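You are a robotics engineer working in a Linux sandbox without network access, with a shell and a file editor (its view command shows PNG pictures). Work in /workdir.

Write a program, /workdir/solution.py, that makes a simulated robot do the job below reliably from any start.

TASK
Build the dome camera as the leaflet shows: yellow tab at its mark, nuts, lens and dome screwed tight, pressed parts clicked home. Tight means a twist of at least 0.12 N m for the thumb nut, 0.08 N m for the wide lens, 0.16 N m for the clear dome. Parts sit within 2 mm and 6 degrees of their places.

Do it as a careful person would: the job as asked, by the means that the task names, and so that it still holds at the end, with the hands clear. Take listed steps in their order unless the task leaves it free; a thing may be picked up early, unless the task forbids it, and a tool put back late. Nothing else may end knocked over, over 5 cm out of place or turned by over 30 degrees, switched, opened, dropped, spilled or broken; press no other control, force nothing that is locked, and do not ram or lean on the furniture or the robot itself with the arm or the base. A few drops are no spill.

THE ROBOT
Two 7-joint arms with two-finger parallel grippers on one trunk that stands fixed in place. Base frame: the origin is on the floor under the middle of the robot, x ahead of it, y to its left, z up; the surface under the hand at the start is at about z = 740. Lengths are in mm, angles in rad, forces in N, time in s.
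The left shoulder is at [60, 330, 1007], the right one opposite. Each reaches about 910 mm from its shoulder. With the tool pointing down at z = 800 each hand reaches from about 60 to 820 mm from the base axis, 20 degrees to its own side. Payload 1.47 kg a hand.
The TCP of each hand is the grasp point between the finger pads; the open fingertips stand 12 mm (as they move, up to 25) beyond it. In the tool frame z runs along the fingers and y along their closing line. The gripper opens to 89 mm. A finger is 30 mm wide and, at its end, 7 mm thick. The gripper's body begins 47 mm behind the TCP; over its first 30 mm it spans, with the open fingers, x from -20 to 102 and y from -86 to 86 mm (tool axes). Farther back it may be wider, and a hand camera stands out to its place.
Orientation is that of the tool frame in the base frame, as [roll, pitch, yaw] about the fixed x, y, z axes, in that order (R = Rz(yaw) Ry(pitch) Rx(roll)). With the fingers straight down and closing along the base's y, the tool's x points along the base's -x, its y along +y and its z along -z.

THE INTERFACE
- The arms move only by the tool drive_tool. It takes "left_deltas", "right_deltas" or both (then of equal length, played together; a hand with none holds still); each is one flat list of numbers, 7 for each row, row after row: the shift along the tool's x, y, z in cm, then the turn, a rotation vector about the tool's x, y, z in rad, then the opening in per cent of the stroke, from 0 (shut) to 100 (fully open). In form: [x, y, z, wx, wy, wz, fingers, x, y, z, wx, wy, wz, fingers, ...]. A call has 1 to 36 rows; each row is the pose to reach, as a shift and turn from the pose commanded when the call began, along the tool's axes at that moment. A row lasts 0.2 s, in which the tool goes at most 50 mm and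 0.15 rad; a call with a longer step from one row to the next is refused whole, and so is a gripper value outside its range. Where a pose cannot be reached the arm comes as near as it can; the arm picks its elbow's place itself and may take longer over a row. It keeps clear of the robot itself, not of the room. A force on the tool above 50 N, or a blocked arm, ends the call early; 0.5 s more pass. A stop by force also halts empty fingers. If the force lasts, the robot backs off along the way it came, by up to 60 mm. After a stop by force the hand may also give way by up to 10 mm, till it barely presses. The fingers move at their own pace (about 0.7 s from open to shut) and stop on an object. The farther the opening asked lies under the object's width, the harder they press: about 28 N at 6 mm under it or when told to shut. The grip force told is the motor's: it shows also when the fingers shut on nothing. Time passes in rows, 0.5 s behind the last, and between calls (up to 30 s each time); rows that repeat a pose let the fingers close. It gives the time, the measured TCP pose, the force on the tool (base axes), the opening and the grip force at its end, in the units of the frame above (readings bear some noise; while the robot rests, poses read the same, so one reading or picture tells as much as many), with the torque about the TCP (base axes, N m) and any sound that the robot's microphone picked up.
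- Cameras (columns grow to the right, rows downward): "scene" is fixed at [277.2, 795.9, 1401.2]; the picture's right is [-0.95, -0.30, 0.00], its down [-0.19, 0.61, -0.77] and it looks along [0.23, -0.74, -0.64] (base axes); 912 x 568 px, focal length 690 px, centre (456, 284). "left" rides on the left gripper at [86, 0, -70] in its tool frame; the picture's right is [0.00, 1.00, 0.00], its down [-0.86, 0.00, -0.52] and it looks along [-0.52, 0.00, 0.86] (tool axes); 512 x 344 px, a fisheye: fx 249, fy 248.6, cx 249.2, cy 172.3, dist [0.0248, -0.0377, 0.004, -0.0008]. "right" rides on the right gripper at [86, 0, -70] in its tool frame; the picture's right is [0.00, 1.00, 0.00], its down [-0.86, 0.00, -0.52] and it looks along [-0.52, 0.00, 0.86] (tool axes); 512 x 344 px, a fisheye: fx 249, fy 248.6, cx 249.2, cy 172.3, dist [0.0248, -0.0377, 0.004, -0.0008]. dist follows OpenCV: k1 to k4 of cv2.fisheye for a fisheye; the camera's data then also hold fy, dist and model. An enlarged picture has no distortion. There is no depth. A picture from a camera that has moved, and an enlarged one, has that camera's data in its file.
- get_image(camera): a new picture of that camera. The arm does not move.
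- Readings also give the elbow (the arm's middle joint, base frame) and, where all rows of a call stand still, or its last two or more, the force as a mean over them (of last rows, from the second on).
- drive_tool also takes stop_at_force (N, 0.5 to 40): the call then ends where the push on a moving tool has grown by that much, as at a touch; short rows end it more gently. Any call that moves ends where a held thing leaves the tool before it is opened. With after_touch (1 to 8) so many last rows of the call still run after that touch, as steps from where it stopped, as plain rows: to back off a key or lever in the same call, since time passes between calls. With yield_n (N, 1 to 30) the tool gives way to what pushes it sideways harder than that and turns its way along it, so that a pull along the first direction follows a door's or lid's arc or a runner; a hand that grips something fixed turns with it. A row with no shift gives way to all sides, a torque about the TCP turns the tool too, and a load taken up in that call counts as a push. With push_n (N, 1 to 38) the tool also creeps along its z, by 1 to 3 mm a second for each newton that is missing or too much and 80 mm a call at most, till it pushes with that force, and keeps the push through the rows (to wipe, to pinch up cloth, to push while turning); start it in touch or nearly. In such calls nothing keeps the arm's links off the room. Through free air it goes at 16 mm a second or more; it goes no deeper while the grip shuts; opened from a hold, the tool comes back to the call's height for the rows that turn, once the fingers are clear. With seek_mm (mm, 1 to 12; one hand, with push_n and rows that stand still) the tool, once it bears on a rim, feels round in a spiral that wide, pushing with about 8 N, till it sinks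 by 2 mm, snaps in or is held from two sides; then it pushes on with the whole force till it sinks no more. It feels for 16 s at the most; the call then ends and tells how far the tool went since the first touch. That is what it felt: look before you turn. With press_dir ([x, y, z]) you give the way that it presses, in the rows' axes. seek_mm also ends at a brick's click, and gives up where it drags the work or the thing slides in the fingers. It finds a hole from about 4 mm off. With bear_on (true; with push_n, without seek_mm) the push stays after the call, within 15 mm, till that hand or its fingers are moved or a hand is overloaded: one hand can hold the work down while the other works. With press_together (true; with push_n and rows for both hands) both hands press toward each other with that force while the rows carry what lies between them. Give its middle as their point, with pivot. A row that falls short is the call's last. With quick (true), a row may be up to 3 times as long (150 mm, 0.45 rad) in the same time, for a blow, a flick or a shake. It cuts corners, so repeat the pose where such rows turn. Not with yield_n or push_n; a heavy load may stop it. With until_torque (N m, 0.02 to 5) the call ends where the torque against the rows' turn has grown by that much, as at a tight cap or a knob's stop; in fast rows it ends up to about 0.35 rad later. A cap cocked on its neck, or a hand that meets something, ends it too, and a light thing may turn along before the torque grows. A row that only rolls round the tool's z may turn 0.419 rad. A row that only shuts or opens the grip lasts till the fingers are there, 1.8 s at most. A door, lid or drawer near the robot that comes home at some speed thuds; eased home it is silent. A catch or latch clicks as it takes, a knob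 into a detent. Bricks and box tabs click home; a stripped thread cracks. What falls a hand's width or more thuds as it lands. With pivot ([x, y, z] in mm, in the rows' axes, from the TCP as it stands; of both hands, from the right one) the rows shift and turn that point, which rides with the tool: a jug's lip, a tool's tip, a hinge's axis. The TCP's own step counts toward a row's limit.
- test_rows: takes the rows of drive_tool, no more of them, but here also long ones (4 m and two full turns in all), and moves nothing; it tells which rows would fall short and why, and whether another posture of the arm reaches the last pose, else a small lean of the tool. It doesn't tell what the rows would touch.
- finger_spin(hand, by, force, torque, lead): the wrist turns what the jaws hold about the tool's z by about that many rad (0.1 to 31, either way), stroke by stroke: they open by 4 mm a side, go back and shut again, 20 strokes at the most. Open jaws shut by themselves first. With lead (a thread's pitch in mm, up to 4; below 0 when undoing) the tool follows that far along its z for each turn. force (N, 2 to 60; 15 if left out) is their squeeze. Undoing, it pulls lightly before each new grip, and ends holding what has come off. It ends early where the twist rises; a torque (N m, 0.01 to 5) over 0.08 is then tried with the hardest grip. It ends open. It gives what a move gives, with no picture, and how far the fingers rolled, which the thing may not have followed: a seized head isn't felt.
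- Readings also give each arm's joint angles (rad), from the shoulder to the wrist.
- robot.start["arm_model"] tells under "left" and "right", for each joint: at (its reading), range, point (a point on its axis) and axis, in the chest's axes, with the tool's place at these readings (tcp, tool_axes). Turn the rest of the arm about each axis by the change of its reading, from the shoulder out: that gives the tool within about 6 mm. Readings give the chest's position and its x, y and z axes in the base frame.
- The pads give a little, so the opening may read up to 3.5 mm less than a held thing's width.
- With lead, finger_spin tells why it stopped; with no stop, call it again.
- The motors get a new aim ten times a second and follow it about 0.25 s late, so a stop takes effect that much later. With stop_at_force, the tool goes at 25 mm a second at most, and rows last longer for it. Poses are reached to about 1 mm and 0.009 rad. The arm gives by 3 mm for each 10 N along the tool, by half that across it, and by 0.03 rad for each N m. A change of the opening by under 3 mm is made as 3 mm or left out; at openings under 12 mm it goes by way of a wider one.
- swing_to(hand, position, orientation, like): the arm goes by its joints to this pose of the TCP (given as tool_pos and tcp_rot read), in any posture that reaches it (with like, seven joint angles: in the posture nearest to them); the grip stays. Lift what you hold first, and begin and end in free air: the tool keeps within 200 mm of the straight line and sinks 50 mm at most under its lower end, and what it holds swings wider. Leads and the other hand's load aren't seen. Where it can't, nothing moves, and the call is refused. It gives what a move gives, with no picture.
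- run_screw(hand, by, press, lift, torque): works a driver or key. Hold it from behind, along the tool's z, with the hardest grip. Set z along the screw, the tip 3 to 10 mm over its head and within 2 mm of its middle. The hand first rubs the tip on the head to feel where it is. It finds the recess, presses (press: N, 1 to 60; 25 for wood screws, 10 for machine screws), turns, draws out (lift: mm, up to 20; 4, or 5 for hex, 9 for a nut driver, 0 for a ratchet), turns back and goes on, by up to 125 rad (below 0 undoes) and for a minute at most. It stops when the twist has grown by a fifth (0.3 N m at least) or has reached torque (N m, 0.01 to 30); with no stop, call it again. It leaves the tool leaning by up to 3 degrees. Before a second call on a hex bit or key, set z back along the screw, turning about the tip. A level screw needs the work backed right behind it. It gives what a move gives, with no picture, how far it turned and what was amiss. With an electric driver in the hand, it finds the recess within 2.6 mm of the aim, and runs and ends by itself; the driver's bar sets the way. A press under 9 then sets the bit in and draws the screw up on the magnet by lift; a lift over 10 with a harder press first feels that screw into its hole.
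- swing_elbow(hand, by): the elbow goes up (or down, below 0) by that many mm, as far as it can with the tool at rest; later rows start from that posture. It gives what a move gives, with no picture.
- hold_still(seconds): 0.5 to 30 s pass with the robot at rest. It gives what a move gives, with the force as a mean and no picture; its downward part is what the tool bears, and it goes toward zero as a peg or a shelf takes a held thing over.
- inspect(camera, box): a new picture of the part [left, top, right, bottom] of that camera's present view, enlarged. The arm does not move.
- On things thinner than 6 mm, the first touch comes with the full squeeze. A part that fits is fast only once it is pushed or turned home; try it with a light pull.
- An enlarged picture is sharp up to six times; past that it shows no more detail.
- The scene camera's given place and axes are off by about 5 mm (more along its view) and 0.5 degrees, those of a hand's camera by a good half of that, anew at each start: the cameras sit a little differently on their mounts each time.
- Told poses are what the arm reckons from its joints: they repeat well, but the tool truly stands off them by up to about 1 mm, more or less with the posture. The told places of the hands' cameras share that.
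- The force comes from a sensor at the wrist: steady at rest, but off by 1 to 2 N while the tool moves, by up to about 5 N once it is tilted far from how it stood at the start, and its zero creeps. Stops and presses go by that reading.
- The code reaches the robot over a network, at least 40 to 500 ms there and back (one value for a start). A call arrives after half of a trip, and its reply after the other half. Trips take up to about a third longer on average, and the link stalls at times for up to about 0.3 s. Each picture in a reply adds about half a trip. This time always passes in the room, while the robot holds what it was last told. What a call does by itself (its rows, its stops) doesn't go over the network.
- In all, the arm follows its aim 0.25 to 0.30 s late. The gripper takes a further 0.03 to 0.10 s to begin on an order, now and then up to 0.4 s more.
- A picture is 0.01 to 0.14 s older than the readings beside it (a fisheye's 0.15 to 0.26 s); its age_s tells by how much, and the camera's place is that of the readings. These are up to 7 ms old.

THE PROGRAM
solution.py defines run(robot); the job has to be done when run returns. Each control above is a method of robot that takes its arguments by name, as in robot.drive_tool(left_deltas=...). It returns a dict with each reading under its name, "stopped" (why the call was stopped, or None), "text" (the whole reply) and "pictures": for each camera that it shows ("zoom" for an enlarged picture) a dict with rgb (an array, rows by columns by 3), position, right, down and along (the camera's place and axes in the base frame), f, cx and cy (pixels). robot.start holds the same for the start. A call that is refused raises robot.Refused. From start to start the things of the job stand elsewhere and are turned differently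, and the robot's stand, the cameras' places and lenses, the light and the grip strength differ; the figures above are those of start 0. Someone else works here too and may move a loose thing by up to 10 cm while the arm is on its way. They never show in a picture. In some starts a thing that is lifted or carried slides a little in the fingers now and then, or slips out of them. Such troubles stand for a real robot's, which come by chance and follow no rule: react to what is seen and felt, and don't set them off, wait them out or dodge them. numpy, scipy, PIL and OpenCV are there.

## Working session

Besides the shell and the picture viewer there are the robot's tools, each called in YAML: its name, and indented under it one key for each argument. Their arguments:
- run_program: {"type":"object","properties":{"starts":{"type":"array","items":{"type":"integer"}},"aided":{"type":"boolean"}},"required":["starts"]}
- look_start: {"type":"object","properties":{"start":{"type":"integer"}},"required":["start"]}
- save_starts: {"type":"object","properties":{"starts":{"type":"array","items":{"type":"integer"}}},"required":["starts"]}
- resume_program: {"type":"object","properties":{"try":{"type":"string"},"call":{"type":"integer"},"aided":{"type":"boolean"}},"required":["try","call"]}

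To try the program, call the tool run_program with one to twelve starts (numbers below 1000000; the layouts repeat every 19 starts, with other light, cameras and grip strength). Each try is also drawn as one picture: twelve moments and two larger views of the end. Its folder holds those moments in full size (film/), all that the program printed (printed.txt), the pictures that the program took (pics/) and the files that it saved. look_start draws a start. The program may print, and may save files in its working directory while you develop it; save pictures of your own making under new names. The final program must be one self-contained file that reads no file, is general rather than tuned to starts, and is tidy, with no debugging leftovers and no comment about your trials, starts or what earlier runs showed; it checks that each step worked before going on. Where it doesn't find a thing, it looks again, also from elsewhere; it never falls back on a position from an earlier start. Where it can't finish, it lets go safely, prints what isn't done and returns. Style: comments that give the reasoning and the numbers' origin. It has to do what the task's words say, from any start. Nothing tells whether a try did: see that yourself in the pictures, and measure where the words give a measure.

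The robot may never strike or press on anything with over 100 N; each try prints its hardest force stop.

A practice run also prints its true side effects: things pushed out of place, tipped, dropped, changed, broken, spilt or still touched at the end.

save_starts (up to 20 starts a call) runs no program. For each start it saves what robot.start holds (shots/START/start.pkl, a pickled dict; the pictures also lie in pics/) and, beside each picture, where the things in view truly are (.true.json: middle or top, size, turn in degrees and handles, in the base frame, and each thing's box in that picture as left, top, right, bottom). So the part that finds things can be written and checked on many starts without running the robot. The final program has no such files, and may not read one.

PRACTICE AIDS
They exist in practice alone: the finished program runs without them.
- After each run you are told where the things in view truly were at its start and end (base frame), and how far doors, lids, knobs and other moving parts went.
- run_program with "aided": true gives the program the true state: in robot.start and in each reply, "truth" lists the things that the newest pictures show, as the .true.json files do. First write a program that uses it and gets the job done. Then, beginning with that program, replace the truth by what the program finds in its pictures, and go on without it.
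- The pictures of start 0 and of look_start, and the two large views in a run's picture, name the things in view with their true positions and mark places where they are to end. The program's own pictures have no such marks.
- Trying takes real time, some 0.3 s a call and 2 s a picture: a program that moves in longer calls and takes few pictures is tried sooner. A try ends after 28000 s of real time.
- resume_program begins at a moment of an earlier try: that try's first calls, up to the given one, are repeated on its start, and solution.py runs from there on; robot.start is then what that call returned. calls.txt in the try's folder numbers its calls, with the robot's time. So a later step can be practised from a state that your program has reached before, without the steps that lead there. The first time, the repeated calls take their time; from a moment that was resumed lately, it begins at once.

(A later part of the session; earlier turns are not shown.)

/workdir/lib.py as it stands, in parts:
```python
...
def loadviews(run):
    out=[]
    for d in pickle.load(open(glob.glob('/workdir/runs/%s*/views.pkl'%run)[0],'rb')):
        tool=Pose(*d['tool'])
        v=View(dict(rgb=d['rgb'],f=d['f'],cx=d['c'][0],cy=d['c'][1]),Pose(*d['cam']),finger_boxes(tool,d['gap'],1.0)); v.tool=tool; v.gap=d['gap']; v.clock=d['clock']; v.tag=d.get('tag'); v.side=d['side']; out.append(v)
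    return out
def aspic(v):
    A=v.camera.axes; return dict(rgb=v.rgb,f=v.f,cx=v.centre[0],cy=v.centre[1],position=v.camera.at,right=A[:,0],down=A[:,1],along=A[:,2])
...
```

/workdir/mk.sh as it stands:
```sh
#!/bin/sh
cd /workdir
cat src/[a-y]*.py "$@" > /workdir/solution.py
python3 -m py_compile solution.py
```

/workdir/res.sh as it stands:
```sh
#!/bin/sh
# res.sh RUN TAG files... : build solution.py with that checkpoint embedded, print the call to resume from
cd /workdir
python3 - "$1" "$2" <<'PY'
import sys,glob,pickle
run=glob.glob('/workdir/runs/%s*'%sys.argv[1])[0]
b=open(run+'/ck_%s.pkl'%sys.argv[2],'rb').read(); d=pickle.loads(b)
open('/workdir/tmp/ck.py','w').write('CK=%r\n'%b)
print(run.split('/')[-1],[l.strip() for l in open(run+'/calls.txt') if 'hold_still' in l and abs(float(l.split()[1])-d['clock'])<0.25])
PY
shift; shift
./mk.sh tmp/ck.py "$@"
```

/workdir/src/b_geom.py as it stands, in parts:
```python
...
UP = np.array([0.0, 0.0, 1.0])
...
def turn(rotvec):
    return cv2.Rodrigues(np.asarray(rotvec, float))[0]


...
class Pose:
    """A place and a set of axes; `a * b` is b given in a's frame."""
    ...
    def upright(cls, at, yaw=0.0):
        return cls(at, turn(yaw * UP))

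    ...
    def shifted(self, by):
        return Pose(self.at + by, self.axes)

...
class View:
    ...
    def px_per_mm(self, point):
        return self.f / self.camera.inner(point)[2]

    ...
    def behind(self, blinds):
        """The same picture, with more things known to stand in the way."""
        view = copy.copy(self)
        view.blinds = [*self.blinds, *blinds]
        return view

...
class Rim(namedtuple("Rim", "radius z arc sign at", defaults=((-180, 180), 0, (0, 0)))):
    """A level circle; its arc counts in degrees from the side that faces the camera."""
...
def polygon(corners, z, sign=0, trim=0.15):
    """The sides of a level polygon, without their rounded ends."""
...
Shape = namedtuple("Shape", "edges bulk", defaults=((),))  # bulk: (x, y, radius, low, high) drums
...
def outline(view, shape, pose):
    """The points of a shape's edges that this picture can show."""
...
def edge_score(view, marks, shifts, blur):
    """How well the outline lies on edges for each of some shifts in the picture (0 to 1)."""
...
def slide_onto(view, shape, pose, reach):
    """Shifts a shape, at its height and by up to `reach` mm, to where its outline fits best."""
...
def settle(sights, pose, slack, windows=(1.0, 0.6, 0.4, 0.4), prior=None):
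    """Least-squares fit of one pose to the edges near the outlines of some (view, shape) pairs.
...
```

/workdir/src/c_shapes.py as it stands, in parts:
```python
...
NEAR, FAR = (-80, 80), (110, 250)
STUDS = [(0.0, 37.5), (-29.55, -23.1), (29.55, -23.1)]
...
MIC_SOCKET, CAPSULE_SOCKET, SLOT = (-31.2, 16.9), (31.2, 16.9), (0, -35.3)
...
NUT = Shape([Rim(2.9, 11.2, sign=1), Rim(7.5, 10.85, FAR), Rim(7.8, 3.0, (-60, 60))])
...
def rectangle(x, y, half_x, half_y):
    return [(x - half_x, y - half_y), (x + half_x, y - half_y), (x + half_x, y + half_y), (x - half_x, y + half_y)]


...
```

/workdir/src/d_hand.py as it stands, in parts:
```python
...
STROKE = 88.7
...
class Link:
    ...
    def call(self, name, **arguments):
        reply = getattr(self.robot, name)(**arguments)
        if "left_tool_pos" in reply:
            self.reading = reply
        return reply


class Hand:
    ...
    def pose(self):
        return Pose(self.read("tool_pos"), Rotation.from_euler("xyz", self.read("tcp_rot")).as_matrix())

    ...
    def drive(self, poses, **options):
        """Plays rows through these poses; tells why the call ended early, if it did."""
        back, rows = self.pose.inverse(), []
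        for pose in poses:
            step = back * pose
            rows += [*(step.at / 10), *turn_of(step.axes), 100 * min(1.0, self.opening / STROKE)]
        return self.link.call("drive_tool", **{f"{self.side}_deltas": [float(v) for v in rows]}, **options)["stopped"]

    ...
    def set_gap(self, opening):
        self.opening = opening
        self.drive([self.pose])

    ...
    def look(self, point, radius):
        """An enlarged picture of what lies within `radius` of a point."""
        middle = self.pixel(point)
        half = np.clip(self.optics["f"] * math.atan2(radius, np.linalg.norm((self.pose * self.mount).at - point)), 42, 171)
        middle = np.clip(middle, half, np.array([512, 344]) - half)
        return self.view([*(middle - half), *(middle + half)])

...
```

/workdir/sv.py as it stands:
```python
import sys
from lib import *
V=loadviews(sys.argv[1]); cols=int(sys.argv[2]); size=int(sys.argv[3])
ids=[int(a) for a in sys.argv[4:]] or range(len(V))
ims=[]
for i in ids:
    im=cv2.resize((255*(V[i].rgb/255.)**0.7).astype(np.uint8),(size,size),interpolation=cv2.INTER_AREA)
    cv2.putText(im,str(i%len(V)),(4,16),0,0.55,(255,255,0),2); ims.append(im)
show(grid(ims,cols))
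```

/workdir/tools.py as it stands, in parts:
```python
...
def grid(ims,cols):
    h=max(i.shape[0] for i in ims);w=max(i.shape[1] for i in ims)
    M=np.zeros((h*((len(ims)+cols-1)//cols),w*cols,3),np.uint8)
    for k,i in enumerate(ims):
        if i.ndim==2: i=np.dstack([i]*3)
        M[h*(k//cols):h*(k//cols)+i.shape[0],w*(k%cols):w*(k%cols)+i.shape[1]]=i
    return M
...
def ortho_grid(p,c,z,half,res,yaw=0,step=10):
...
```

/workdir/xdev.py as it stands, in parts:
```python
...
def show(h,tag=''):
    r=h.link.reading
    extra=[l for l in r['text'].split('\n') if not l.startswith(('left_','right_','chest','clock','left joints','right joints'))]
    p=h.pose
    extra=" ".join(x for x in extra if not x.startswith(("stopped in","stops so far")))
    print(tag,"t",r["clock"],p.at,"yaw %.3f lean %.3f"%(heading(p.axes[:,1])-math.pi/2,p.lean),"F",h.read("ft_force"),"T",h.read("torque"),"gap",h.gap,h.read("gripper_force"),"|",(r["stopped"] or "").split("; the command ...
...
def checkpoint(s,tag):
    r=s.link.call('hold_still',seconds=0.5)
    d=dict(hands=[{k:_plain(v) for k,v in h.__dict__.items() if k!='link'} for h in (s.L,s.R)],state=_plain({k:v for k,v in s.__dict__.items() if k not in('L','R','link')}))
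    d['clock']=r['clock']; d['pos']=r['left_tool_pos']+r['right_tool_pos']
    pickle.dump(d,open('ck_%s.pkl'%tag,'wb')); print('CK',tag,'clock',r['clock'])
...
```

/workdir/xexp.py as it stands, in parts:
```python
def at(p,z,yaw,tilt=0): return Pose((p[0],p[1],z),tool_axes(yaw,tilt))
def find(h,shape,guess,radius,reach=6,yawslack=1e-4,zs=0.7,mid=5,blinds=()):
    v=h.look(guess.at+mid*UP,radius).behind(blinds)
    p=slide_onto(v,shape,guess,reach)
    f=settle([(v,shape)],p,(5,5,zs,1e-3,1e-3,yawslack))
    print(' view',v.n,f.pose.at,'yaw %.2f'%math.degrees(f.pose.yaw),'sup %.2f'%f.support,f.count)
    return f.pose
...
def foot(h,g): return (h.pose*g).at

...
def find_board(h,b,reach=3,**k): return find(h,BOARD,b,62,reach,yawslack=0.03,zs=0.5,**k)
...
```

View /workdir/start0/pics/000_scene.png

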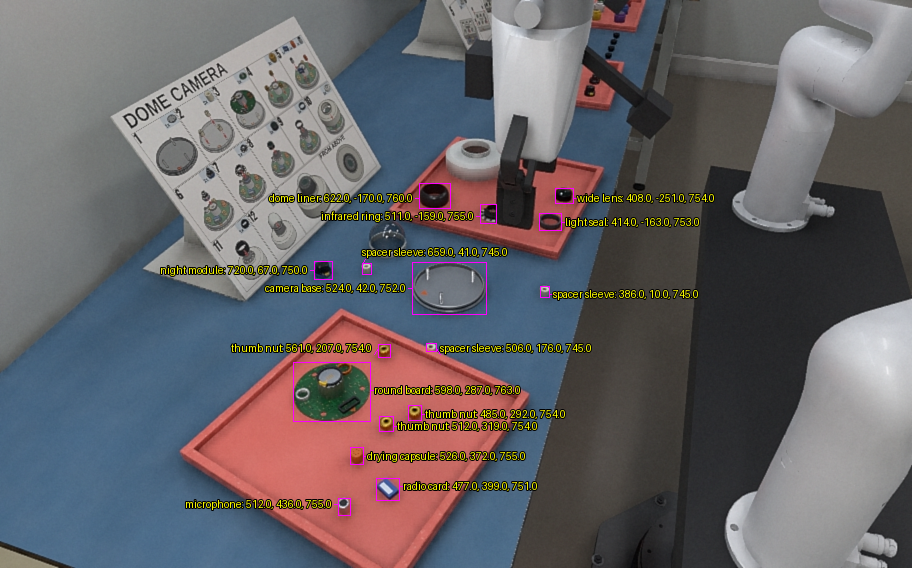

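```bash
cd /workdir && cat runs/017_start0/printed.txt | cut -c1-260; tail -45 runs/017_start0/calls.txt | cut -c1-150; python3 sv.py 017 3 480 0 1 4 5
```

```text
resumed [ 0.6 -0.1  0.4 -0.2  0.2 -0.1]
    [-0.5  -0.86 25.5 ] [ 0.07 -0.01 -0.16]
touch t 133.1 [525.   40.6 801.5] yaw -4.043 lean 0.010 F [-0.2  0.3 -0.8] T [-0.04 -0.02  0.01] gap 31.5 21.2 |  
    [-0.41 -0.42 21.6 ] [ 0.07 -0.01 -0.16]
seek t 150.7 [523.4  38.5 793.9] yaw -4.036 lean 0.018 F [4.6 0.9 5.9] T [ 0.01  0.04 -0.12] gap 31.5 21.5 |  the left tool went since the first touch: [-2.3, -1.5, 0.0]
    [-1.38  2.01 14.  ] [-0.11  0.45  0.24]
    [ 1.43  0.14 25.8 ] [ 0.19 -0.07 -0.1 ]
touch t 154.2 [524.   41.5 804.1] yaw -4.042 lean 0.010 F [-0.5  0.1  0.1] T [-0.02 -0.06  0.01] gap 31.5 21.3 | stopped in row 4 (left hand): the force on the tool changed by as much as was asked 
    [ 0.96 -0.12 24.2 ] [ 0.19 -0.07 -0.1 ]
seek t 171.4 [521.3  40.8 803.3] yaw -4.055 lean 0.016 F [-0.8 -1.3  7.6] T [ 0.01 -0.12  0.03] gap 31.5 21.9 |  the left tool went since the first touch: [-3.5, -0.3, -0.6]
    [ 1.82  2.22 23.4 ] [-0.11  0.34 -0.85]
    [-1.21  1.56 25.  ] [ 0.3  -0.07 -0.22]
touch t 175.1 [524.4  38.8 803.5] yaw -4.044 lean 0.012 F [0.1 0.2 0. ] T [-0.03 -0.02  0.01] gap 31.5 22.3 | stopped in row 4 (left hand): the force on the tool changed by as much as was asked 
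    [-1.48  1.33 23.6 ] [ 0.3   0.05 -0.22]
seek t 186.6 [527.   37.8 793.2] yaw -4.041 lean 0.014 F [-0.7  0.   0.3] T [-0.03 -0.03  0.  ] gap 31.5 22.0 | stopped in row 2 (left hand): it sank and bears again, or is held from two sides the left tool went since the first touch: [1.7, -0.4, -10.4]
    [-4.01 -0.36 13.3 ] [-0.11  0.22 -0.04]
    [-0.4   0.47 25.7 ] [-0.11  0.22 -0.04]
touch t 190.2 [524.5  39.9 803.1] yaw -4.041 lean 0.014 F [0.2 0.4 0. ] T [-0.08 -0.01  0.01] gap 31.5 21.7 | stopped in row 4 (left hand): the force on the tool changed by as much as was asked 
    [-0.8   0.28 23.2 ] [-0.11  0.22 -0.04]
seek t 192.9 [524.7  39.9 793.1] yaw -4.039 lean 0.012 F [-0.3  0.5  0.8] T [0.   0.03 0.01] gap 31.5 22.3 | stopped in row 2 (left hand): it sank and bears again, or is held from two sides the left tool went since the first touch: [-0.1, -0.1, -10.0]
    [-0.86  0.13 13.2 ] [-0.11  0.11  0.07]
 view 1 [524.75  39.7  755.59] yaw 128.16 sup 0.74 431
CK board clock 197.1
 view 2 [485.51 291.6  748.07] yaw -104.00 sup 0.98 135
gripped t 209.8 [493.3 296.6 778.9] yaw 0.601 lean 0.007 F [ 0.   0.3 -0.1] T [-0.05 -0.01  0.01] gap 15.2 28.1 |  
 in hand view 3 [ 9.13  0.45 30.87] [ 8.72  0.11 30.72] [-0.  0.  0.] sup 1.00 131
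 view 4 [524.46  40.07 755.04] yaw 128.05 sup 0.72 434
  aim miss [ 0.47 -0.93 -0.28]
nut t 226.4 [487.3  11.5 792.3] yaw -2.445 lean 0.004 F [0.2 0.4 0.2] T [-0.04  0.07  0.01] gap 15.2 27.5 | stopped in row 8 (left hand): the force on the tool changed by as much as was asked 
[ 0.58 38.03  6.58]
CK nut_on clock 227.6
real 256
80 127.2 s drive_tool
81 128.4 s drive_tool
82 128.4 s inspect
83 129.5 s hold_still
84 130.7 s drive_tool
85 131.7 s drive_tool
86 133.1 s drive_tool
87 150.7 s drive_tool
88 151.8 s drive_tool
89 152.8 s drive_tool
90 154.2 s drive_tool
91 171.4 s drive_tool
92 172.5 s drive_tool
93 173.5 s drive_tool
94 175.1 s drive_tool
95 186.6 s drive_tool
96 187.6 s drive_tool
97 188.6 s drive_tool
98 190.2 s drive_tool
99 192.9 s drive_tool
100 193.0 s inspect
101 194.1 s drive_tool
102 195.8 s drive_tool
103 195.9 s inspect
104 197.1 s hold_still
105 199.7 s drive_tool
106 202.4 s drive_tool
107 202.4 s inspect
108 203.9 s drive_tool
109 205.7 s drive_tool
110 206.9 s drive_tool
111 208.1 s drive_tool
112 209.8 s drive_tool
113 211.2 s drive_tool
114 211.2 s inspect
115 216.8 s drive_tool
116 219.1 s drive_tool
117 219.1 s inspect
118 220.3 s drive_tool
119 221.5 s drive_tool
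120 222.7 s drive_tool
121 224.0 s drive_tool
122 226.4 s drive_tool
123 226.4 s inspect
124 227.6 s hold_still
```

View /workdir/tmp/m.png

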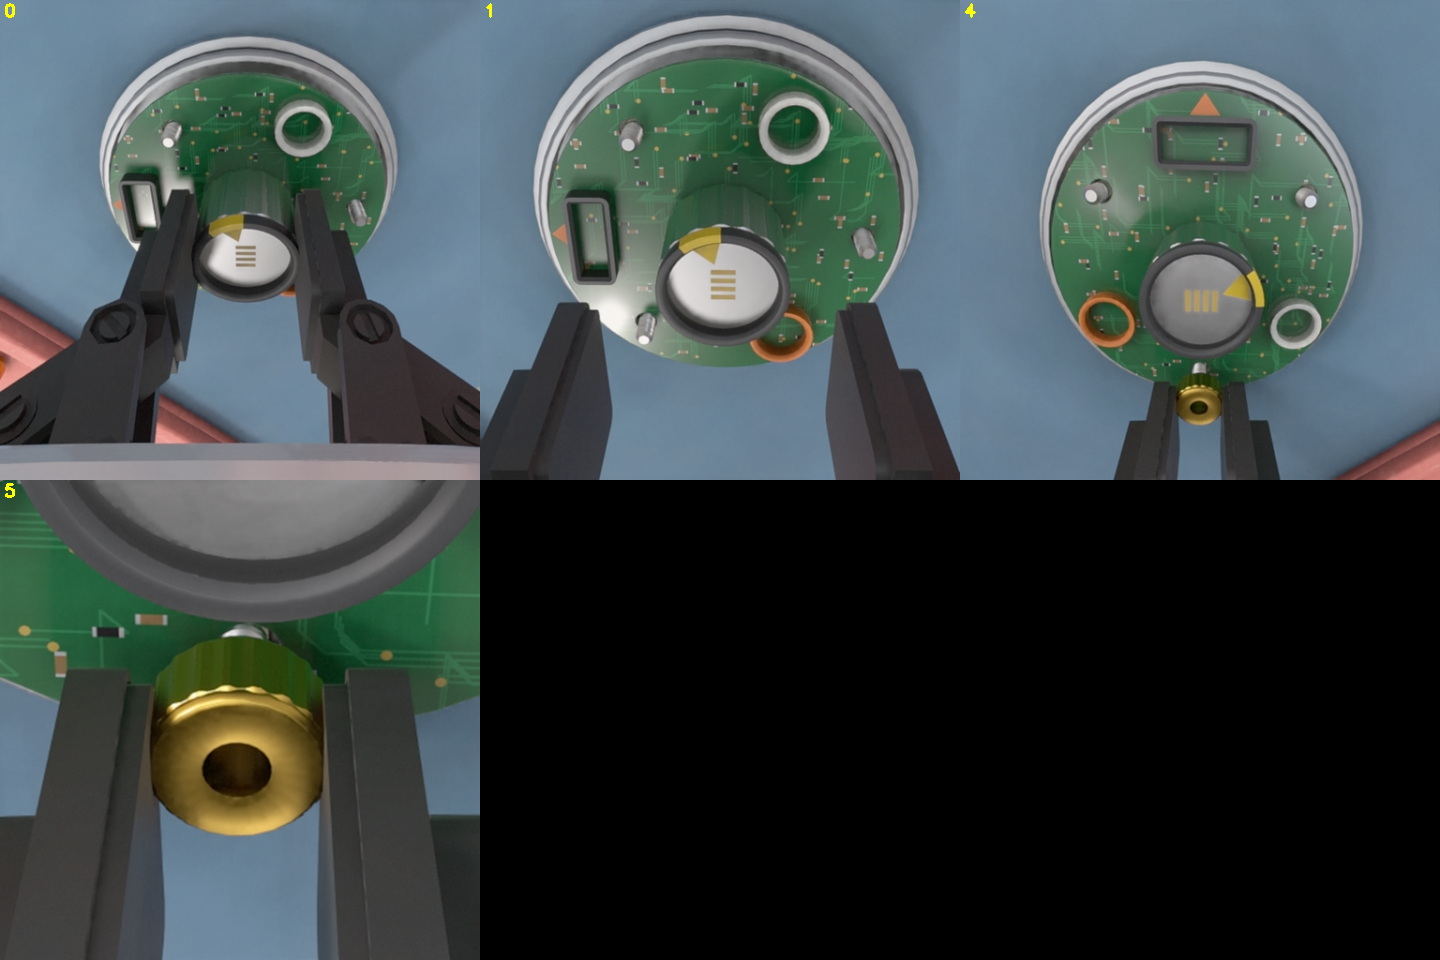

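```bash
cd /workdir && grep -rhoi "the commanded[^'\"]*" runs/*/printed.txt | sort | uniq -c | head; cat > e7.py <<'EOF'
def spin(h,g,angle,step=0.14,dz=0,hold=1,**kw):
    n=max(1,math.ceil(abs(angle)/step)); rows=[]
    for i in list(range(1,n+1))+[n]*hold: rows+=[0,0,dz/10*i/n,0,0,angle*i/n,100*h.opening/STROKE]
    return h.link.call('drive_tool',**{h.side+'_deltas':[float(v) for v in rows]},pivot=[float(g.at[0]),float(g.at[1]),0.0],**kw)
def main(robot,s):
    L,R=s.L,s.R; g=s.g
    def nut():
        p=find(L,NUT,Pose.upright(foot(L,g)),20,reach=2,zs=2); return p
    L.set_gap(20); show(L,'open')
    try:
        r=spin(L,g,-0.9,step=0.4); show(L,'back fast')
    except robot.Refused as e:
        print('refused',e); spin(L,g,-0.9)
    for i in range(8):
        L.set_gap(9); show(L,'grip')
        r=spin(L,g,1.8,dz=0.3,until_torque=0.1); show(L,'turn')
        if r['stopped']: print(r['text']); break
        L.set_gap(20)
        spin(L,g,-0.9,step=0.4); nut(); find_board(L,s.bd)
        spin(L,g,-0.9,step=0.4)
    checkpoint(s,'n1')
EOF
./res.sh 017 nut_on xdev.py xexp.py e7.py
```

```text
     32 the commanded pose now lies on the row
017_start0 ['124 227.6 s hold_still']
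```

resume_program:
  try: "017_start0"
  call: 124

```text
start 0: the program crashed; ended at 237 s after 7 calls; force stops 0; side effects: none; picture: runs/018_start0/film.png
truly, at the start (base frame, mm): camera base middle [524.0, 42.0, 752.0], turned 129.0 degrees; spacer sleeve middle [506.0, 176.0, 745.0], turned 43.0 degrees; spacer sleeve middle [659.0, 41.0, 745.0], turned -25.0 degrees; spacer sleeve middle [386.0, 10.0, 745.0], turned 13.0 degrees; round board middle [598.0, 287.0, 763.0], turned -118.0 degrees; drying capsule middle [526.0, 372.0, 755.0], turned -29.0 degrees; light seal middle [414.0, -163.0, 753.0], turned 93.0 degrees; dome liner middle [622.0, -170.0, 760.0], turned 62.0 degrees; thumb nut middle [561.0, 207.0, 754.0], turned -130.0 degrees; thumb nut middle [485.0, 292.0, 754.0], turned -104.0 degrees; thumb nut middle [512.0, 319.0, 754.0], turned 47.0 degrees; microphone middle [512.0, 436.0, 755.0], turned 136.0 degrees; radio card middle [477.0, 399.0, 751.0], turned 153.0 degrees; night module middle [720.0, 67.0, 750.0], turned -51.0 degrees; infrared ring middle [511.0, -159.0, 755.0], turned 153.0 degrees; wide lens middle [408.0, -251.0, 754.0], turned -1.0 degrees
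truly, at the end (base frame, mm): camera base middle [525.0, 42.0, 752.0], turned 128.0 degrees; spacer sleeve middle [495.0, 19.0, 749.0], turned -171.0 degrees; round board middle [525.0, 41.0, 770.0], turned 128.0 degrees; drying capsule middle [526.0, 372.0, 755.0], turned -29.0 degrees; light seal middle [414.0, -163.0, 753.0], turned 93.0 degrees; dome liner middle [622.0, -170.0, 760.0], turned 62.0 degrees; thumb nut middle [561.0, 207.0, 754.0], turned -130.0 degrees; thumb nut middle [512.0, 319.0, 754.0], turned 47.0 degrees; microphone middle [512.0, 436.0, 755.0], turned 136.0 degrees; radio card middle [477.0, 399.0, 751.0], turned 153.0 degrees; night module middle [720.0, 67.0, 750.0], turned -51.0 degrees; infrared ring middle [511.0, -159.0, 755.0], turned 153.0 degrees; wide lens middle [408.0, -251.0, 754.0], turned -1.0 degrees; camera shell middle [587.0, -309.0, 768.0], turned 89.0 degrees; clear dome middle [652.0, -29.0, 763.0], turned -81.0 degrees; kit tray middle [518.0, -237.0, 748.0], turned -96.0 degrees
resumed [0.  0.  0.2 0.  0.  0. ]
open t 228.6 [488.1  11.5 792.3] yaw -2.446 lean 0.004 F [ 0.1  0.3 -0.5] T [-0.06  0.02  0.01] gap 20.3 0.1 |  
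refused row 1 steps farther than a row can; nothing moved
grip t 232.5 [495.2   8.5 792.4] yaw -1.550 lean 0.003 F [ 0.1  0.3 -0.3] T [-0.06  0.03  0.01] gap 15.2 28.2 |  
turn t 235.9 [486.2  19.6 792.3] yaw -3.348 lean 0.002 F [ 0.3  0.7 -0.2] T [-0.02  0.05  0.  ] gap 15.2 27.6 |  
real 22
Traceback (most recent call last):
  File "solution.py", line 613, in run
    try: main(robot,begin(robot))
         ~~~~^^^^^^^^^^^^^^^^^^^^
  File "solution.py", line 682, in main
    spin(L,g,-0.9,step=0.4); nut(); find_board(L,s.bd)
    ~~~~^^^^^^^^^^^^^^^^^^^
  File "solution.py", line 667, in spin
    return h.link.call('drive_tool',**{h.side+'_deltas':[float(v) for v in rows]},pivot=[float(g.at[0]),float(g.at[1]),0.0],**kw)
           ~~~~~~~~~~~^^^^^^^^^^^^^^^^^^^^^^^^^^^^^^^^^^^^^^^^^^^^^^^^^^^^^^^^^^^^^^^^^^^^^^^^^^^^^^^^^^^^^^^^^^^^^^^^^^^^^^^^^^^
  File "solution.py", line 423, in call
    reply = getattr(self.robot, name)(**arguments)
Refused: row 1 steps farther than a row can; nothing moved
```

resume_program:
  try: "017_start0"
  call: 124

```text
start 0: the program ran to its end; ended at 318 s after 59 calls; force stops 0; side effects: none; picture: runs/019_start0/film.png
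truly, at the start (base frame, mm): camera base middle [524.0, 42.0, 752.0], turned 129.0 degrees; spacer sleeve middle [506.0, 176.0, 745.0], turned 43.0 degrees; spacer sleeve middle [659.0, 41.0, 745.0], turned -25.0 degrees; spacer sleeve middle [386.0, 10.0, 745.0], turned 13.0 degrees; round board middle [598.0, 287.0, 763.0], turned -118.0 degrees; drying capsule middle [526.0, 372.0, 755.0], turned -29.0 degrees; light seal middle [414.0, -163.0, 753.0], turned 93.0 degrees; dome liner middle [622.0, -170.0, 760.0], turned 62.0 degrees; thumb nut middle [561.0, 207.0, 754.0], turned -130.0 degrees; thumb nut middle [485.0, 292.0, 754.0], turned -104.0 degrees; thumb nut middle [512.0, 319.0, 754.0], turned 47.0 degrees; microphone middle [512.0, 436.0, 755.0], turned 136.0 degrees; radio card middle [477.0, 399.0, 751.0], turned 153.0 degrees; night module middle [720.0, 67.0, 750.0], turned -51.0 degrees; infrared ring middle [511.0, -159.0, 755.0], turned 153.0 degrees; wide lens middle [408.0, -251.0, 754.0], turned -1.0 degrees
truly, at the end (base frame, mm): camera base middle [527.0, 39.0, 752.0], turned 124.0 degrees; spacer sleeve middle [496.0, 19.0, 749.0], turned -175.0 degrees; spacer sleeve middle [564.0, 27.0, 749.0], turned 134.0 degrees; spacer sleeve middle [531.0, 78.0, 749.0], turned 110.0 degrees; round board middle [528.0, 39.0, 770.0], turned 123.0 degrees; drying capsule middle [526.0, 372.0, 755.0], turned -29.0 degrees; light seal middle [414.0, -163.0, 753.0], turned 93.0 degrees; dome liner middle [622.0, -170.0, 760.0], turned 62.0 degrees; thumb nut middle [561.0, 207.0, 754.0], turned -130.0 degrees; thumb nut middle [496.0, 18.0, 766.0], turned -28.0 degrees; thumb nut middle [512.0, 319.0, 754.0], turned 47.0 degrees; microphone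 middle [512.0, 436.0, 755.0], turned 136.0 degrees; radio card middle [477.0, 399.0, 751.0], turned 153.0 degrees; night module middle [720.0, 67.0, 750.0], turned -51.0 degrees; infrared ring middle [511.0, -159.0, 755.0], turned 153.0 degrees; wide lens middle [408.0, -251.0, 754.0], turned -1.0 degrees
5.2 27.6 |  
 view 0 [494.55  17.44 761.15] yaw -0.00 sup 0.99 135
 view 1 [525.62  40.3  754.97] yaw 127.58 sup 0.71 435
grip t 242.8 [494.6   8.4 791.7] yaw -1.551 lean 0.002 F [ 0.2  0.3 -0.1] T [-0.05  0.05  0.  ] gap 14.4 22.2 |  
turn t 246.2 [486.1  19.5 791.6] yaw -3.350 lean 0.003 F [0.1 0.4 0. ] T [-0.02  0.02  0.01] gap 14.4 22.3 |  
 view 2 [495.13  17.73 760.97] yaw -0.00 sup 0.99 135
 view 3 [526.44  40.34 754.9 ] yaw 127.21 sup 0.71 434
grip t 253.7 [494.6   8.7 792.2] yaw -1.548 lean 0.002 F [-0.7  0.5  2.3] T [-0.02  0.02  0.  ] gap 15.2 27.6 |  
turn t 257.5 [485.9  19.4 792.2] yaw -3.350 lean 0.003 F [-0.1  0.6  2.9] T [-0.04  0.02  0.02] gap 15.2 27.9 |  
 view 4 [495.06  17.51 760.74] yaw 0.00 sup 1.00 135
 view 5 [525.89  40.36 755.62] yaw 128.03 sup 0.55 435
grip t 265.0 [494.7   8.5 791.2] yaw -1.550 lean 0.002 F [0.1 0.5 0. ] T [-0.07  0.    0.01] gap 15.2 27.7 |  
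turn t 268.4 [486.   19.4 791.3] yaw -3.346 lean 0.003 F [ 0.5  1.1 -0.1] T [-0.03  0.01  0.01] gap 15.2 27.9 |  
 view 6 [494.57  17.06 760.42] yaw 0.00 sup 0.99 135
 view 7 [526.82  39.38 754.88] yaw 127.68 sup 0.59 434
grip t 275.3 [494.6   8.7 791. ] yaw -1.547 lean 0.004 F [ 0.2  0.  -0.3] T [0.01 0.02 0.01] gap 14.4 20.9 |  
turn t 278.8 [486.4  19.1 791.3] yaw -3.351 lean 0.003 F [ 0.7  0.  -0.2] T [-0.06  0.02 -0.01] gap 14.4 22.0 |  
 view 8 [494.77  17.13 760.24] yaw -0.00 sup 0.98 135
 view 9 [526.65  39.13 755.18] yaw 127.07 sup 0.57 435
grip t 286.2 [494.8   8.9 790.9] yaw -1.545 lean 0.002 F [ 0.3  0.2 -0.1] T [-0.03  0.05  0.  ] gap 15.2 28.1 |  
turn t 289.7 [486.3  19.4 790.7] yaw -3.348 lean 0.004 F [-0.7 -0.2 -0.1] T [-0.05  0.   -0.02] gap 15.2 27.6 |  
 view 10 [494.59  17.41 760.17] yaw -0.00 sup 0.99 135
 view 11 [526.54  38.74 754.85] yaw 126.66 sup 0.64 434
grip t 296.7 [494.6   8.7 790.1] yaw -1.547 lean 0.003 F [ 0.1  0.3 -0.3] T [-0.07  0.01  0.  ] gap 15.2 17.1 |  
turn t 300.1 [486.3  19.5 790.4] yaw -3.346 lean 0.002 F [ 0.2  0.3 -0.1] T [-0.03  0.05 -0.01] gap 15.2 17.3 |  
 view 12 [494.65  17.71 760.04] yaw -0.00 sup 0.98 135
 view 13 [526.79  38.54 754.83] yaw 127.80 sup 0.54 435
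grip t 307.1 [495.1   8.6 790.4] yaw -1.545 lean 0.002 F [ 0.2  0.4 -0.2] T [-0.05  0.03  0.01] gap 14.8 20.3 |  
turn t 310.9 [486.5  19.8 790.5] yaw -3.353 lean 0.003 F [1.6 0.2 2.2] T [-0.06  0.02  0.01] gap 14.8 20.7 |  
 view 14 [495.22  17.7  759.75] yaw -0.00 sup 0.97 135
 view 15 [527.44  38.63 754.66] yaw 128.06 sup 0.59 434
CK n1 clock 317.8
real 205
```

```bash
cd /workdir && cat lib.py && sed -n 1,99p tools.py | grep -n "def " && cat sv.py && cat ba.py
```

```text
import glob, pickle, json
for _f in sorted(glob.glob('/workdir/src/[a-y]*.py')): exec(compile(open(_f).read(),_f,'exec'))
import tools as T
from tools import show, grid
from PIL import Image
def asview(p): return View(p,Pose(p['position'],T.axes(p)))
def draw(view,items,s=1.0,gamma=0.65):
    im=cv2.resize((255*(view.rgb/255.)**gamma).astype(np.uint8),None,fx=s,fy=s,interpolation=cv2.INTER_CUBIC)
    cols=[(255,255,0),(0,255,255),(255,0,255),(0,255,0),(255,128,0),(255,255,255)]
    for it in items:
        m=outline(view,*it)
        for u,g in zip((m.pixels+0.5)*s-0.5,m.groups):
            cv2.circle(im,(int(u[0]*16),int(u[1]*16)),12,cols[g%6],-1,cv2.LINE_AA,4)
    return im
def resid(view,shape,pose,w=0.8):
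    m=outline(view,shape,pose); sc=view.px_per_mm(pose.at)
    o,s=trace(view,m,w*sc)
    return ' '.join('%5.2f/%.2f'%(np.median(o[k])/sc,1.48*np.median(abs(o[k]-np.median(o[k])))/sc) if (k:=(m.groups==g)&(s>1.5)).sum()>3 else '     -    ' for g in range(len(shape.edges)))
def loadviews(run):
    out=[]
    for d in pickle.load(open(glob.glob('/workdir/runs/%s*/views.pkl'%run)[0],'rb')):
        tool=Pose(*d['tool'])
        v=View(dict(rgb=d['rgb'],f=d['f'],cx=d['c'][0],cy=d['c'][1]),Pose(*d['cam']),finger_boxes(tool,d['gap'],1.0)); v.tool=tool; v.gap=d['gap']; v.clock=d['clock']; v.tag=d.get('tag'); v.side=d['side']; out.append(v)
    return out
def aspic(v):
    A=v.camera.axes; return dict(rgb=v.rgb,f=v.f,cx=v.centre[0],cy=v.centre[1],position=v.camera.at,right=A[:,0],down=A[:,1],along=A[:,2])
np.set_printoptions(precision=2, suppress=True, linewidth=170)
6:def loadpic(f):
10:def axes(p): return np.stack([p['right'],p['down'],p['along']],1)
11:def corr(p,c):
14:def proj(p,X):
17:def ray(p,uv):
20:def onplane(p,uv,z):
22:def ortho(p,c,z,half,res):
27:def circ(c,r,z,n=200,a=None):
30:def overlay(p,curves,s=2,gamma=0.7):
37:def grid(ims,cols):
44:def show(im,f='tmp/m.png'): Image.fromarray(im).save('/workdir/'+f)
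46:def find_edges(p,X,X2,w,pol=0,chan=None,blur=1.0):
63:def circ_edges(p,c,r,z,a0,a1,wmm,pol,n=90,up=False):
71:def calpic(p,c):
74:def cal0(hand):
77:def P5(i): return calpic(loadpic('/workdir/runs/005_start0/pics/%03d_zoom'%i),cal0('left' if i>75 else 'right'))
78:def ortho_grid(p,c,z,half,res,yaw=0,step=10):
88:def side_grid(p,c,z0,half,res,step=5,h=None):
import sys
from lib import *
V=loadviews(sys.argv[1]); cols=int(sys.argv[2]); size=int(sys.argv[3])
ids=[int(a) for a in sys.argv[4:]] or range(len(V))
ims=[]
for i in ids:
    im=cv2.resize((255*(V[i].rgb/255.)**0.7).astype(np.uint8),(size,size),interpolation=cv2.INTER_AREA)
    cv2.putText(im,str(i%len(V)),(4,16),0,0.55,(255,255,0),2); ims.append(im)
show(grid(ims,cols))
import sys
from lib import *
J=dict(base=('BASE',(524,42,740),129),sleeve=('SLEEVE',(386,10,740),0),seal=('SEAL',(414,-163,748),0),lens=('LENS',(408,-251,748),0),ir=('IR_RING',(511,-159,748),0),liner=('LINER',(622,-170,748),0),
housing=('HOUSING',(584,-310,748),0),dome=('DOME',(651,-29,740),0),module=('MODULE',(720,67,740),-51),board=('BOARD',(598,287,748),-118),nut=('NUT',(485,292,748),0),capsule=('CAPSULE',(526,372,748),0),mic=('MICROPHONE',(512,436,748),0),card=('CARD',(477,399,748),153))
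RUNS=[loadviews('015_start%d'%k) for k in (0,38,57)]
def vary(e,d):
    if isinstance(e,Rim): return e._replace(radius=e.radius+d[0],z=e.z+d[1])
    if isinstance(e,Flanks): return e._replace(radius=e.radius+d[0])
    o=np.array(e.out)*d[0]+d[1]*UP; return e._replace(start=e.start+o,end=e.end+o)
def ba(tag,adjust=True):
    name,at,yaw=J[tag]; sh=globals()[name]
    V=[(k*2+(v.side=='left'),v) for k,R in enumerate(RUNS) for v in R if v.tag==tag and not(tag=='ir' and k==2)]
    P=[]
    for k,v in V:
        p=slide_onto(v,sh,Pose.upright(at,np.radians(yaw)),5)
        P.append(settle([(v,sh)],p,(5,5,0.3,1e-4,1e-4,0.05 if yaw else 1e-5)).pose)
    ne=len(sh.edges); D=np.zeros((ne,2)); X=np.array([[*p.at,p.yaw] for p in P]); ks=np.array([k for k,v in V])
    for w in ((0.8,0.5,0.4,0.3) if adjust else ()):
        cur=Shape([vary(e,d) for e,d in zip(sh.edges,D)],sh.bulk); rows=[];rhs=[]
        n=2*ne+4*len(V)
        for i,(k,v) in enumerate(V):
            pose=Pose.upright(X[i,:3],X[i,3]); m=outline(v,cur,pose); sc=v.px_per_mm(pose.at)
            o,s=trace(v,m,max(w*sc,1.5)); o=o/sc; wt=np.where(s>1.5,s/(s+4),0)/np.sqrt(1+(o/0.12)**2)/0.3
            eye=pose.inner(v.eye); pcs=[e.points(eye) for e in cur.edges]; allp=np.concatenate([p[0] for p in pcs]); out=np.concatenate([p[2] for p in pcs])
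            idx=[np.argmin(((allp-q)**2).sum(1)) for q in m.points]; out=out[idx]
            def dd(dp): return ((v.project(pose.outer(m.points)+dp*0.01)-m.pixels)*m.normals).sum(1)/0.01/sc
            A=np.zeros((len(o),n)); r=np.arange(len(o))
            A[r,2*m.groups]=dd(out@pose.axes.T); A[r,2*m.groups+1]=dd(UP)
            for j in range(3): A[:,2*ne+4*i+j]=dd(np.eye(3)[j])
            A[:,2*ne+4*i+3]=dd(np.cross(UP,m.points)@pose.axes.T)
            rows.append(A*wt[:,None]); rhs.append(o*wt)
        def prior(c,val,s):
            a=np.zeros(n)
            for j,x in c.items(): a[j]+=x
            rows.append(a[None]/s); rhs.append([val/s])
        for j,e in enumerate(sh.edges):
            prior({2*j:1},-D[j,0],0.5); prior({2*j+1:1},-D[j,1],0.15 if getattr(e,'z',9)<1 else 0.6)
        for i in range(len(V)):
            same=np.where(ks==ks[i])[0]; b=2*ne+4*i
            prior({b+2:1},at[2]-X[i,2],0.5)
            for j in (0,1,3):
                c={2*ne+4*q+j:-1/len(same) for q in same}; c[b+j]+=1
                prior(c,X[same,j].mean()-X[i,j],0.35 if j<2 else 0.004)
            prior({b+3:1},np.radians(yaw)-X[i,3],0.02); prior({b:1},at[0]-X[i,0],1.5); prior({b+1:1},at[1]-X[i,1],1.5)
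        x=np.linalg.lstsq(np.concatenate(rows),np.concatenate(rhs),rcond=None)[0]
        D+=x[:2*ne].reshape(-1,2); X+=x[2*ne:].reshape(-1,4)
    cur=Shape([vary(e,d) for e,d in zip(sh.edges,D)],sh.bulk)
    F=[settle([(v,cur)],slide_onto(v,cur,Pose.upright(at,np.radians(yaw)),5),(5,5,0.5,1e-4,1e-4,0.05 if yaw else 1e-5)) for k,v in V]
    Q=np.array([[*f.pose.at,np.degrees(f.pose.yaw)] for f in F]); E=Q-[Q[ks==k].mean(0) for k in ks]
    fw=np.array([unit((Q[i,:3]-v.eye)*[1,1,0])@E[i,:3] for i,(k,v) in enumerate(V)])
    print(name,'z %.2f+-%.2f'%(Q[:,2].mean()-at[2],Q[:,2].std()),'fwd bias %.2f'%fw.mean(),'scatter',E.std(0),'yaw %.1f'%Q[:,3].mean(),'sup %.2f min %.2f'%(np.mean([f.support for f in F]),min(f.support for f in F)))
    if adjust:
        good=np.zeros(ne); cnt=np.zeros(ne)
        for (k,v),f in zip(V,F):
            m=outline(v,cur,f.pose); sc=v.px_per_mm(f.pose.at); o,s=trace(v,m,max(0.4*sc,1.5))
            np.add.at(cnt,m.groups,1); np.add.at(good,m.groups,(s>1.5)&(abs(o/sc)<max(0.2,1/sc)))
        print('   ','; '.join(('R%.2f z%.2f'%(e.radius,e.z) if isinstance(e,Rim) else 'F%.2f'%e.radius if isinstance(e,Flanks) else 'L%+.2f z%+.2f'%tuple(d))+' (%.0f%%)'%(100*g/max(c,1)) for e,d,g,c in zip(cur.edges,D,good,cnt)))
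    return [draw(v,[(cur,f.pose)],0.8) for (k,v),f in zip(V,F)]
if __name__=='__main__':
    adj=sys.argv[1]=='1'; ims=[]
    for t in sys.argv[2:] or J: ims+=ba(t,adj)[1::4][:1 if len(sys.argv)<3 else 4]
    show(grid(ims,5))
```

```bash
cd /workdir && sed -n 78,87p tools.py && cat > t12.py <<'EOF'
from lib import *
V=loadviews('017'); v=V[4]
b=Pose.upright((524.46,40.07,755.04),np.radians(128.05))
ims=[T.ortho_grid(aspic(v),b.at[:2],755.04+z,50,0.14,yaw=b.yaw,step=5) for z in (1.7,7.0)]
show(grid(ims,2))
EOF
python3 t12.py
```

```text
def ortho_grid(p,c,z,half,res,yaw=0,step=10):
    g=np.arange(-half,half+res/2,res); R=Rot.from_euler('z',yaw).as_matrix()
    X=np.stack(np.broadcast_arrays(g[None,:],-g[:,None],0),-1).reshape(-1,3)@R.T+[c[0],c[1],z]
    uv=proj(p,X).reshape(len(g),len(g),2).astype(np.float32)
    im=cv2.remap((255*(p['rgb']/255.)**0.7).astype(np.uint8),uv[...,0],uv[...,1],cv2.INTER_CUBIC)
    for a in np.arange(-(half//step)*step,half+1,step):
        k=int(round((a+half)/res))
        if k<len(g): im[k,::4]=255; im[::4,k]=255
        cv2.putText(im,'%g'%a,(k,12),0,0.4,(255,255,0),1); cv2.putText(im,'%g'%-a,(0,k),0,0.4,(255,255,0),1)
    return im
```

View /workdir/tmp/m.png

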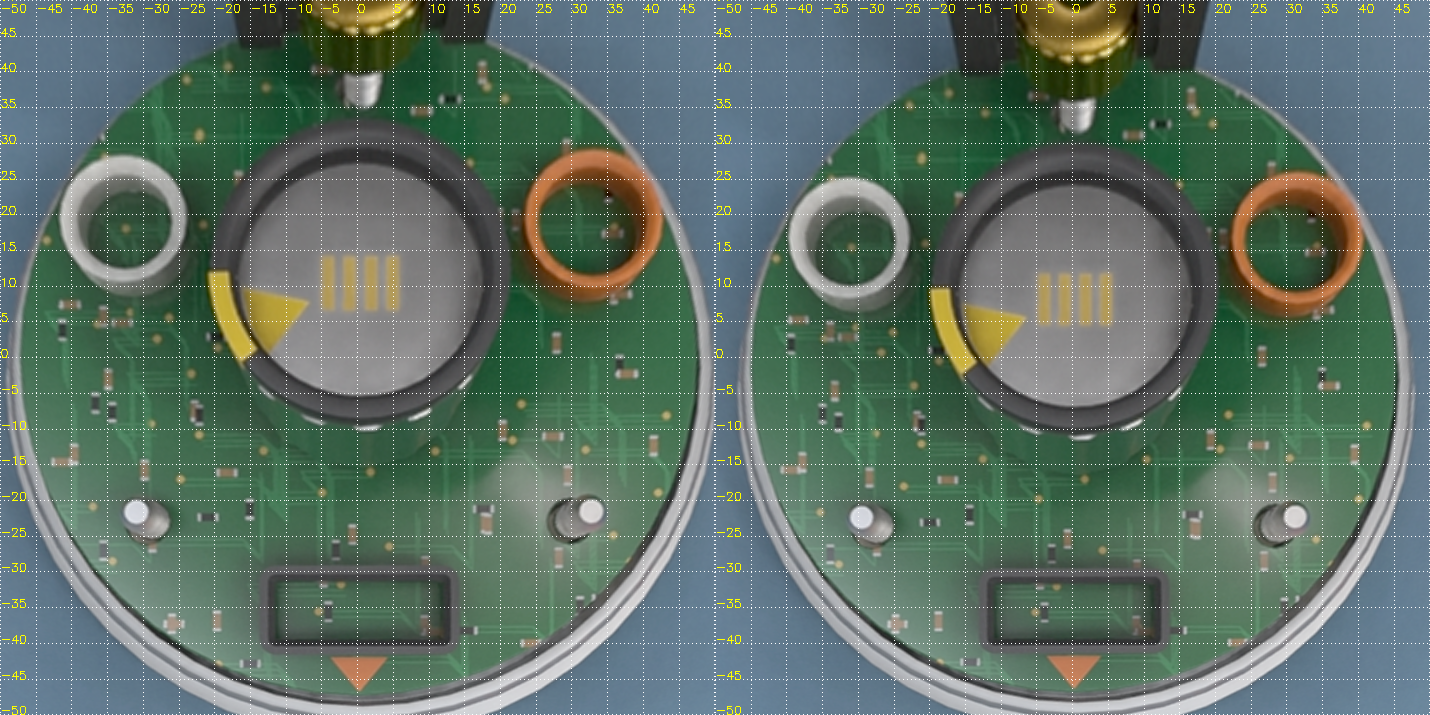

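```bash
cd /workdir && cat >> xexp.py <<'EOF'
DECK=Shape([Rim(47.37,1.72),Rim(15.85,29.57,FAR),Rim(8.35,6.97,FAR,-1,MIC_SOCKET),Rim(9.17,6.95,FAR,0,CAPSULE_SOCKET),
   *polygon(rectangle(0,-35.3,13,5.7),7.0),*polygon([(0,-46.7),(-4,-42),(4,-42)],1.7,-1)],[(0,0,16.5,1.6,25),*[(*p,8,1.6,19) for p in STUDS]])
def sweep(v,shape,p,span,step=0.02):
    c=[Pose(p.at,turn(a*UP)@p.axes) for a in np.arange(-span,span+1e-6,step)]
    blur=max(1.0,round(0.3*v.px_per_mm(p.at)*2)/2)
    return max(c,key=lambda q:edge_score(v,outline(v,shape,q),np.zeros((1,2)),blur)[0])
def deck(h,b,reach=4,span=0.16,shape=None,blinds=()):
    shape=shape or DECK
    v=h.look(b.at+5*UP,62).behind(blinds)
    p=slide_onto(v,shape,b,reach); p=sweep(v,shape,p,span); p=slide_onto(v,shape,p,1)
    f=settle([(v,shape)],p,(5,5,0.3,1e-3,1e-3,0.05),prior=Pose((*p.at[:2],b.at[2]),p.axes))
    print(' deck',v.n,f.pose.at,'yaw %.2f'%math.degrees(f.pose.yaw),'sup %.2f'%f.support,f.count)
    return f.pose
def spin(h,g,angle,step=0.14,dz=0,hold=1,pre=0,z0=0,**kw):
    n=max(1,math.ceil(abs(angle)/step)); rows=[]; o=100*h.opening/STROKE
    if pre: rows+=[0,0,0,0,0,0,o]
    if z0: rows+=[0,0,z0/10,0,0,0,o]
    for i in list(range(1,n+1))+[n]*hold: rows+=[0,0,(z0+dz*i/n)/10,0,0,angle*i/n,o]
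    return h.link.call('drive_tool',**{h.side+'_deltas':[float(v) for v in rows]},pivot=[float(g.at[0]),float(g.at[1]),0.0],**kw)
EOF
cat > e7.py <<'EOF'
def main(robot,s):
    L,R=s.L,s.R; g=s.g
    def nut():
        p=find(L,NUT,Pose.upright(foot(L,g)),20,reach=2,zs=2); return p
    spin(L,g,0.9); s.bd=deck(L,s.bd); n=nut()
    spin(L,g,-1.1)
    for i in range(14):
        L.opening=9
        r=spin(L,g,2.2,step=0.37,dz=0.28,pre=1,z0=2,until_torque=0.1,quick=True); show(L,'turn')
        if r['stopped']: print(r['text']); break
        L.drive([L.pose.shifted((0,0,2))])
        L.opening=20
        if i%4==3:
            spin(L,g,-1.1,step=0.37,pre=1,quick=True); nut(); s.bd=deck(L,s.bd); spin(L,g,-1.1,step=0.37,quick=True)
        else: spin(L,g,-2.2,step=0.37,pre=1,quick=True)
    checkpoint(s,'n2')
EOF
./res.sh 019 n1 xdev.py xexp.py e7.py
```

```text
019_start0 ['183 317.8 s hold_still']
```

resume_program:
  try: "019_start0"
  call: 183

```text
start 0: the program ran to its end; ended at 393 s after 42 calls; force stops 0; side effects: dome nut1 is still touched; picture: runs/020_start0/film.png
truly, at the start (base frame, mm): camera base middle [524.0, 42.0, 752.0], turned 129.0 degrees; spacer sleeve middle [506.0, 176.0, 745.0], turned 43.0 degrees; spacer sleeve middle [659.0, 41.0, 745.0], turned -25.0 degrees; spacer sleeve middle [386.0, 10.0, 745.0], turned 13.0 degrees; round board middle [598.0, 287.0, 763.0], turned -118.0 degrees; drying capsule middle [526.0, 372.0, 755.0], turned -29.0 degrees; light seal middle [414.0, -163.0, 753.0], turned 93.0 degrees; dome liner middle [622.0, -170.0, 760.0], turned 62.0 degrees; thumb nut middle [561.0, 207.0, 754.0], turned -130.0 degrees; thumb nut middle [485.0, 292.0, 754.0], turned -104.0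 degrees; thumb nut middle [512.0, 319.0, 754.0], turned 47.0 degrees; microphone middle [512.0, 436.0, 755.0], turned 136.0 degrees; radio card middle [477.0, 399.0, 751.0], turned 153.0 degrees; night module middle [720.0, 67.0, 750.0], turned -51.0 degrees; infrared ring middle [511.0, -159.0, 755.0], turned 153.0 degrees; wide lens middle [408.0, -251.0, 754.0], turned -1.0 degrees
truly, at the end (base frame, mm): camera base middle [525.0, 41.0, 752.0], turned 127.0 degrees; spacer sleeve middle [496.0, 18.0, 749.0], turned -172.0 degrees; spacer sleeve middle [562.0, 30.0, 749.0], turned 137.0 degrees; spacer sleeve middle [527.0, 79.0, 749.0], turned 114.0 degrees; round board middle [526.0, 41.0, 770.0], turned 127.0 degrees; drying capsule middle [526.0, 372.0, 755.0], turned -29.0 degrees; light seal middle [414.0, -163.0, 753.0], turned 93.0 degrees; dome liner middle [622.0, -170.0, 760.0], turned 62.0 degrees; thumb nut middle [561.0, 207.0, 754.0], turned -130.0 degrees; thumb nut middle [495.0, 18.0, 763.0], turned 79.0 degrees; thumb nut middle [512.0, 319.0, 754.0], turned 47.0 degrees; microphone middle [512.0, 436.0, 755.0], turned 136.0 degrees; radio card middle [477.0, 399.0, 751.0], turned 153.0 degrees; night module middle [720.0, 67.0, 750.0], turned -51.0 degrees; infrared ring middle [511.0, -159.0, 755.0], turned 153.0 degrees; wide lens middle [408.0, -251.0, 754.0], turned -1.0 degrees
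 255
 view 1 [495.17  17.54 759.89] yaw -0.00 sup 0.95 135
turn t 326.3 [486.9  20.7 789.8] yaw -3.547 lean 0.002 F [-2.2  1.1  4.5] T [-0.01  0.06  0.02] gap 15.2 28.1 |  
turn t 332.2 [486.4  21.  789.4] yaw -3.550 lean 0.000 F [-1.5  1.5  4.4] T [-0.02  0.09  0.02] gap 14.4 19.1 |  
turn t 338.9 [487.   20.6 789.4] yaw -3.554 lean 0.005 F [-0.7  0.   3.5] T [-0.05  0.02  0.01] gap 14.4 19.6 |  
turn t 345.2 [487.3  20.5 788.7] yaw -3.550 lean 0.006 F [-0.4  0.6  4.1] T [-0.03  0.06  0.01] gap 14.8 27.7 |  
 view 2 [494.34  17.05 758.43] yaw -0.00 sup 0.93 135
 deck 3 [527.44  37.99 755.14] yaw 122.58 sup 0.68 255
turn t 352.6 [487.   20.6 788.4] yaw -3.547 lean 0.004 F [-0.8  0.   3.6] T [-0.02  0.04  0.  ] gap 15.2 19.0 |  
turn t 359.1 [487.5  20.2 788.6] yaw -3.550 lean 0.003 F [-1.5  0.8  6.1] T [0.03 0.04 0.02] gap 15.2 27.8 |  
turn t 365.8 [486.3  20.4 787.5] yaw -3.550 lean 0.005 F [-1.4  0.8  3.6] T [-0.06  0.12  0.  ] gap 14.4 19.5 |  
turn t 372.3 [487.4  19.9 787.4] yaw -3.554 lean 0.003 F [ 1.7 -1.2  3.1] T [-0.08  0.04  0.  ] gap 14.4 20.3 |  
 view 4 [493.58  16.92 757.53] yaw -0.00 sup 0.91 135
 deck 5 [526.    37.31 754.88] yaw 122.11 sup 0.78 255
turn t 380.4 [486.9  21.  787.2] yaw -3.542 lean 0.004 F [-1.7  1.6  3.8] T [-0.01 -0.02  0.01] gap 15.2 27.6 |  
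turn t 386.2 [486.9  20.8 787.2] yaw -3.552 lean 0.002 F [-1.   1.8  4.5] T [-0.06  0.05  0.02] gap 15.2 17.9 |  
turn t 392.0 [486.7  15.6 786.5] yaw -2.948 lean 0.003 F [-0.1  0.9  0. ] T [-0.07  0.07 -0.03] gap 14.4 27.6 | stopped in row 7 (left hand): the torque grew by the amount asked 
clock: 392.0
left_tool_pos: [486.7, 15.6, 786.5]
left_tcp_rot: [3.14, -0.003, 0.194]
left_ft_force: [-0.1, 0.9, 0.0]
left_torque: [-0.07, 0.07, -0.03]
left_finger_gap: 14.4
left_gripper_force: 27.6
left_joint angles: [1.45, 0.681, -0.897, 1.958, 0.712, 0.85, 0.356]
left_elbow: [126.0, 125.8, 1214.0]
right_tool_pos: [449.7, -380.0, 950.3]
right_tcp_rot: [-3.138, -0.004, 2.843]
right_ft_force: [0.5, 0.4, -0.5]
right_torque: [-0.03, 0.07, -0.01]
right_finger_gap: 30.0
right_gripper_force: 0.0
right_joint angles: [0.457, -0.276, -0.546, 2.334, -0.166, 1.054, -2.834]
right_elbow: [39.0, -371.0, 1301.1]
left joints allow a turn about the tool's z of: [4.538, -2.967]
chest position: [-0.0, -0.0, 1007.0]
chest axes: [[1.0, 0.0, 0.0], [0.0, 1.0, 0.0], [0.0, 0.0, 1.0]]
stopped in row 7 (left hand): the torque grew by the amount asked; the commanded pose is now the measured one
CK n2 clock 393.2
real 198
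```

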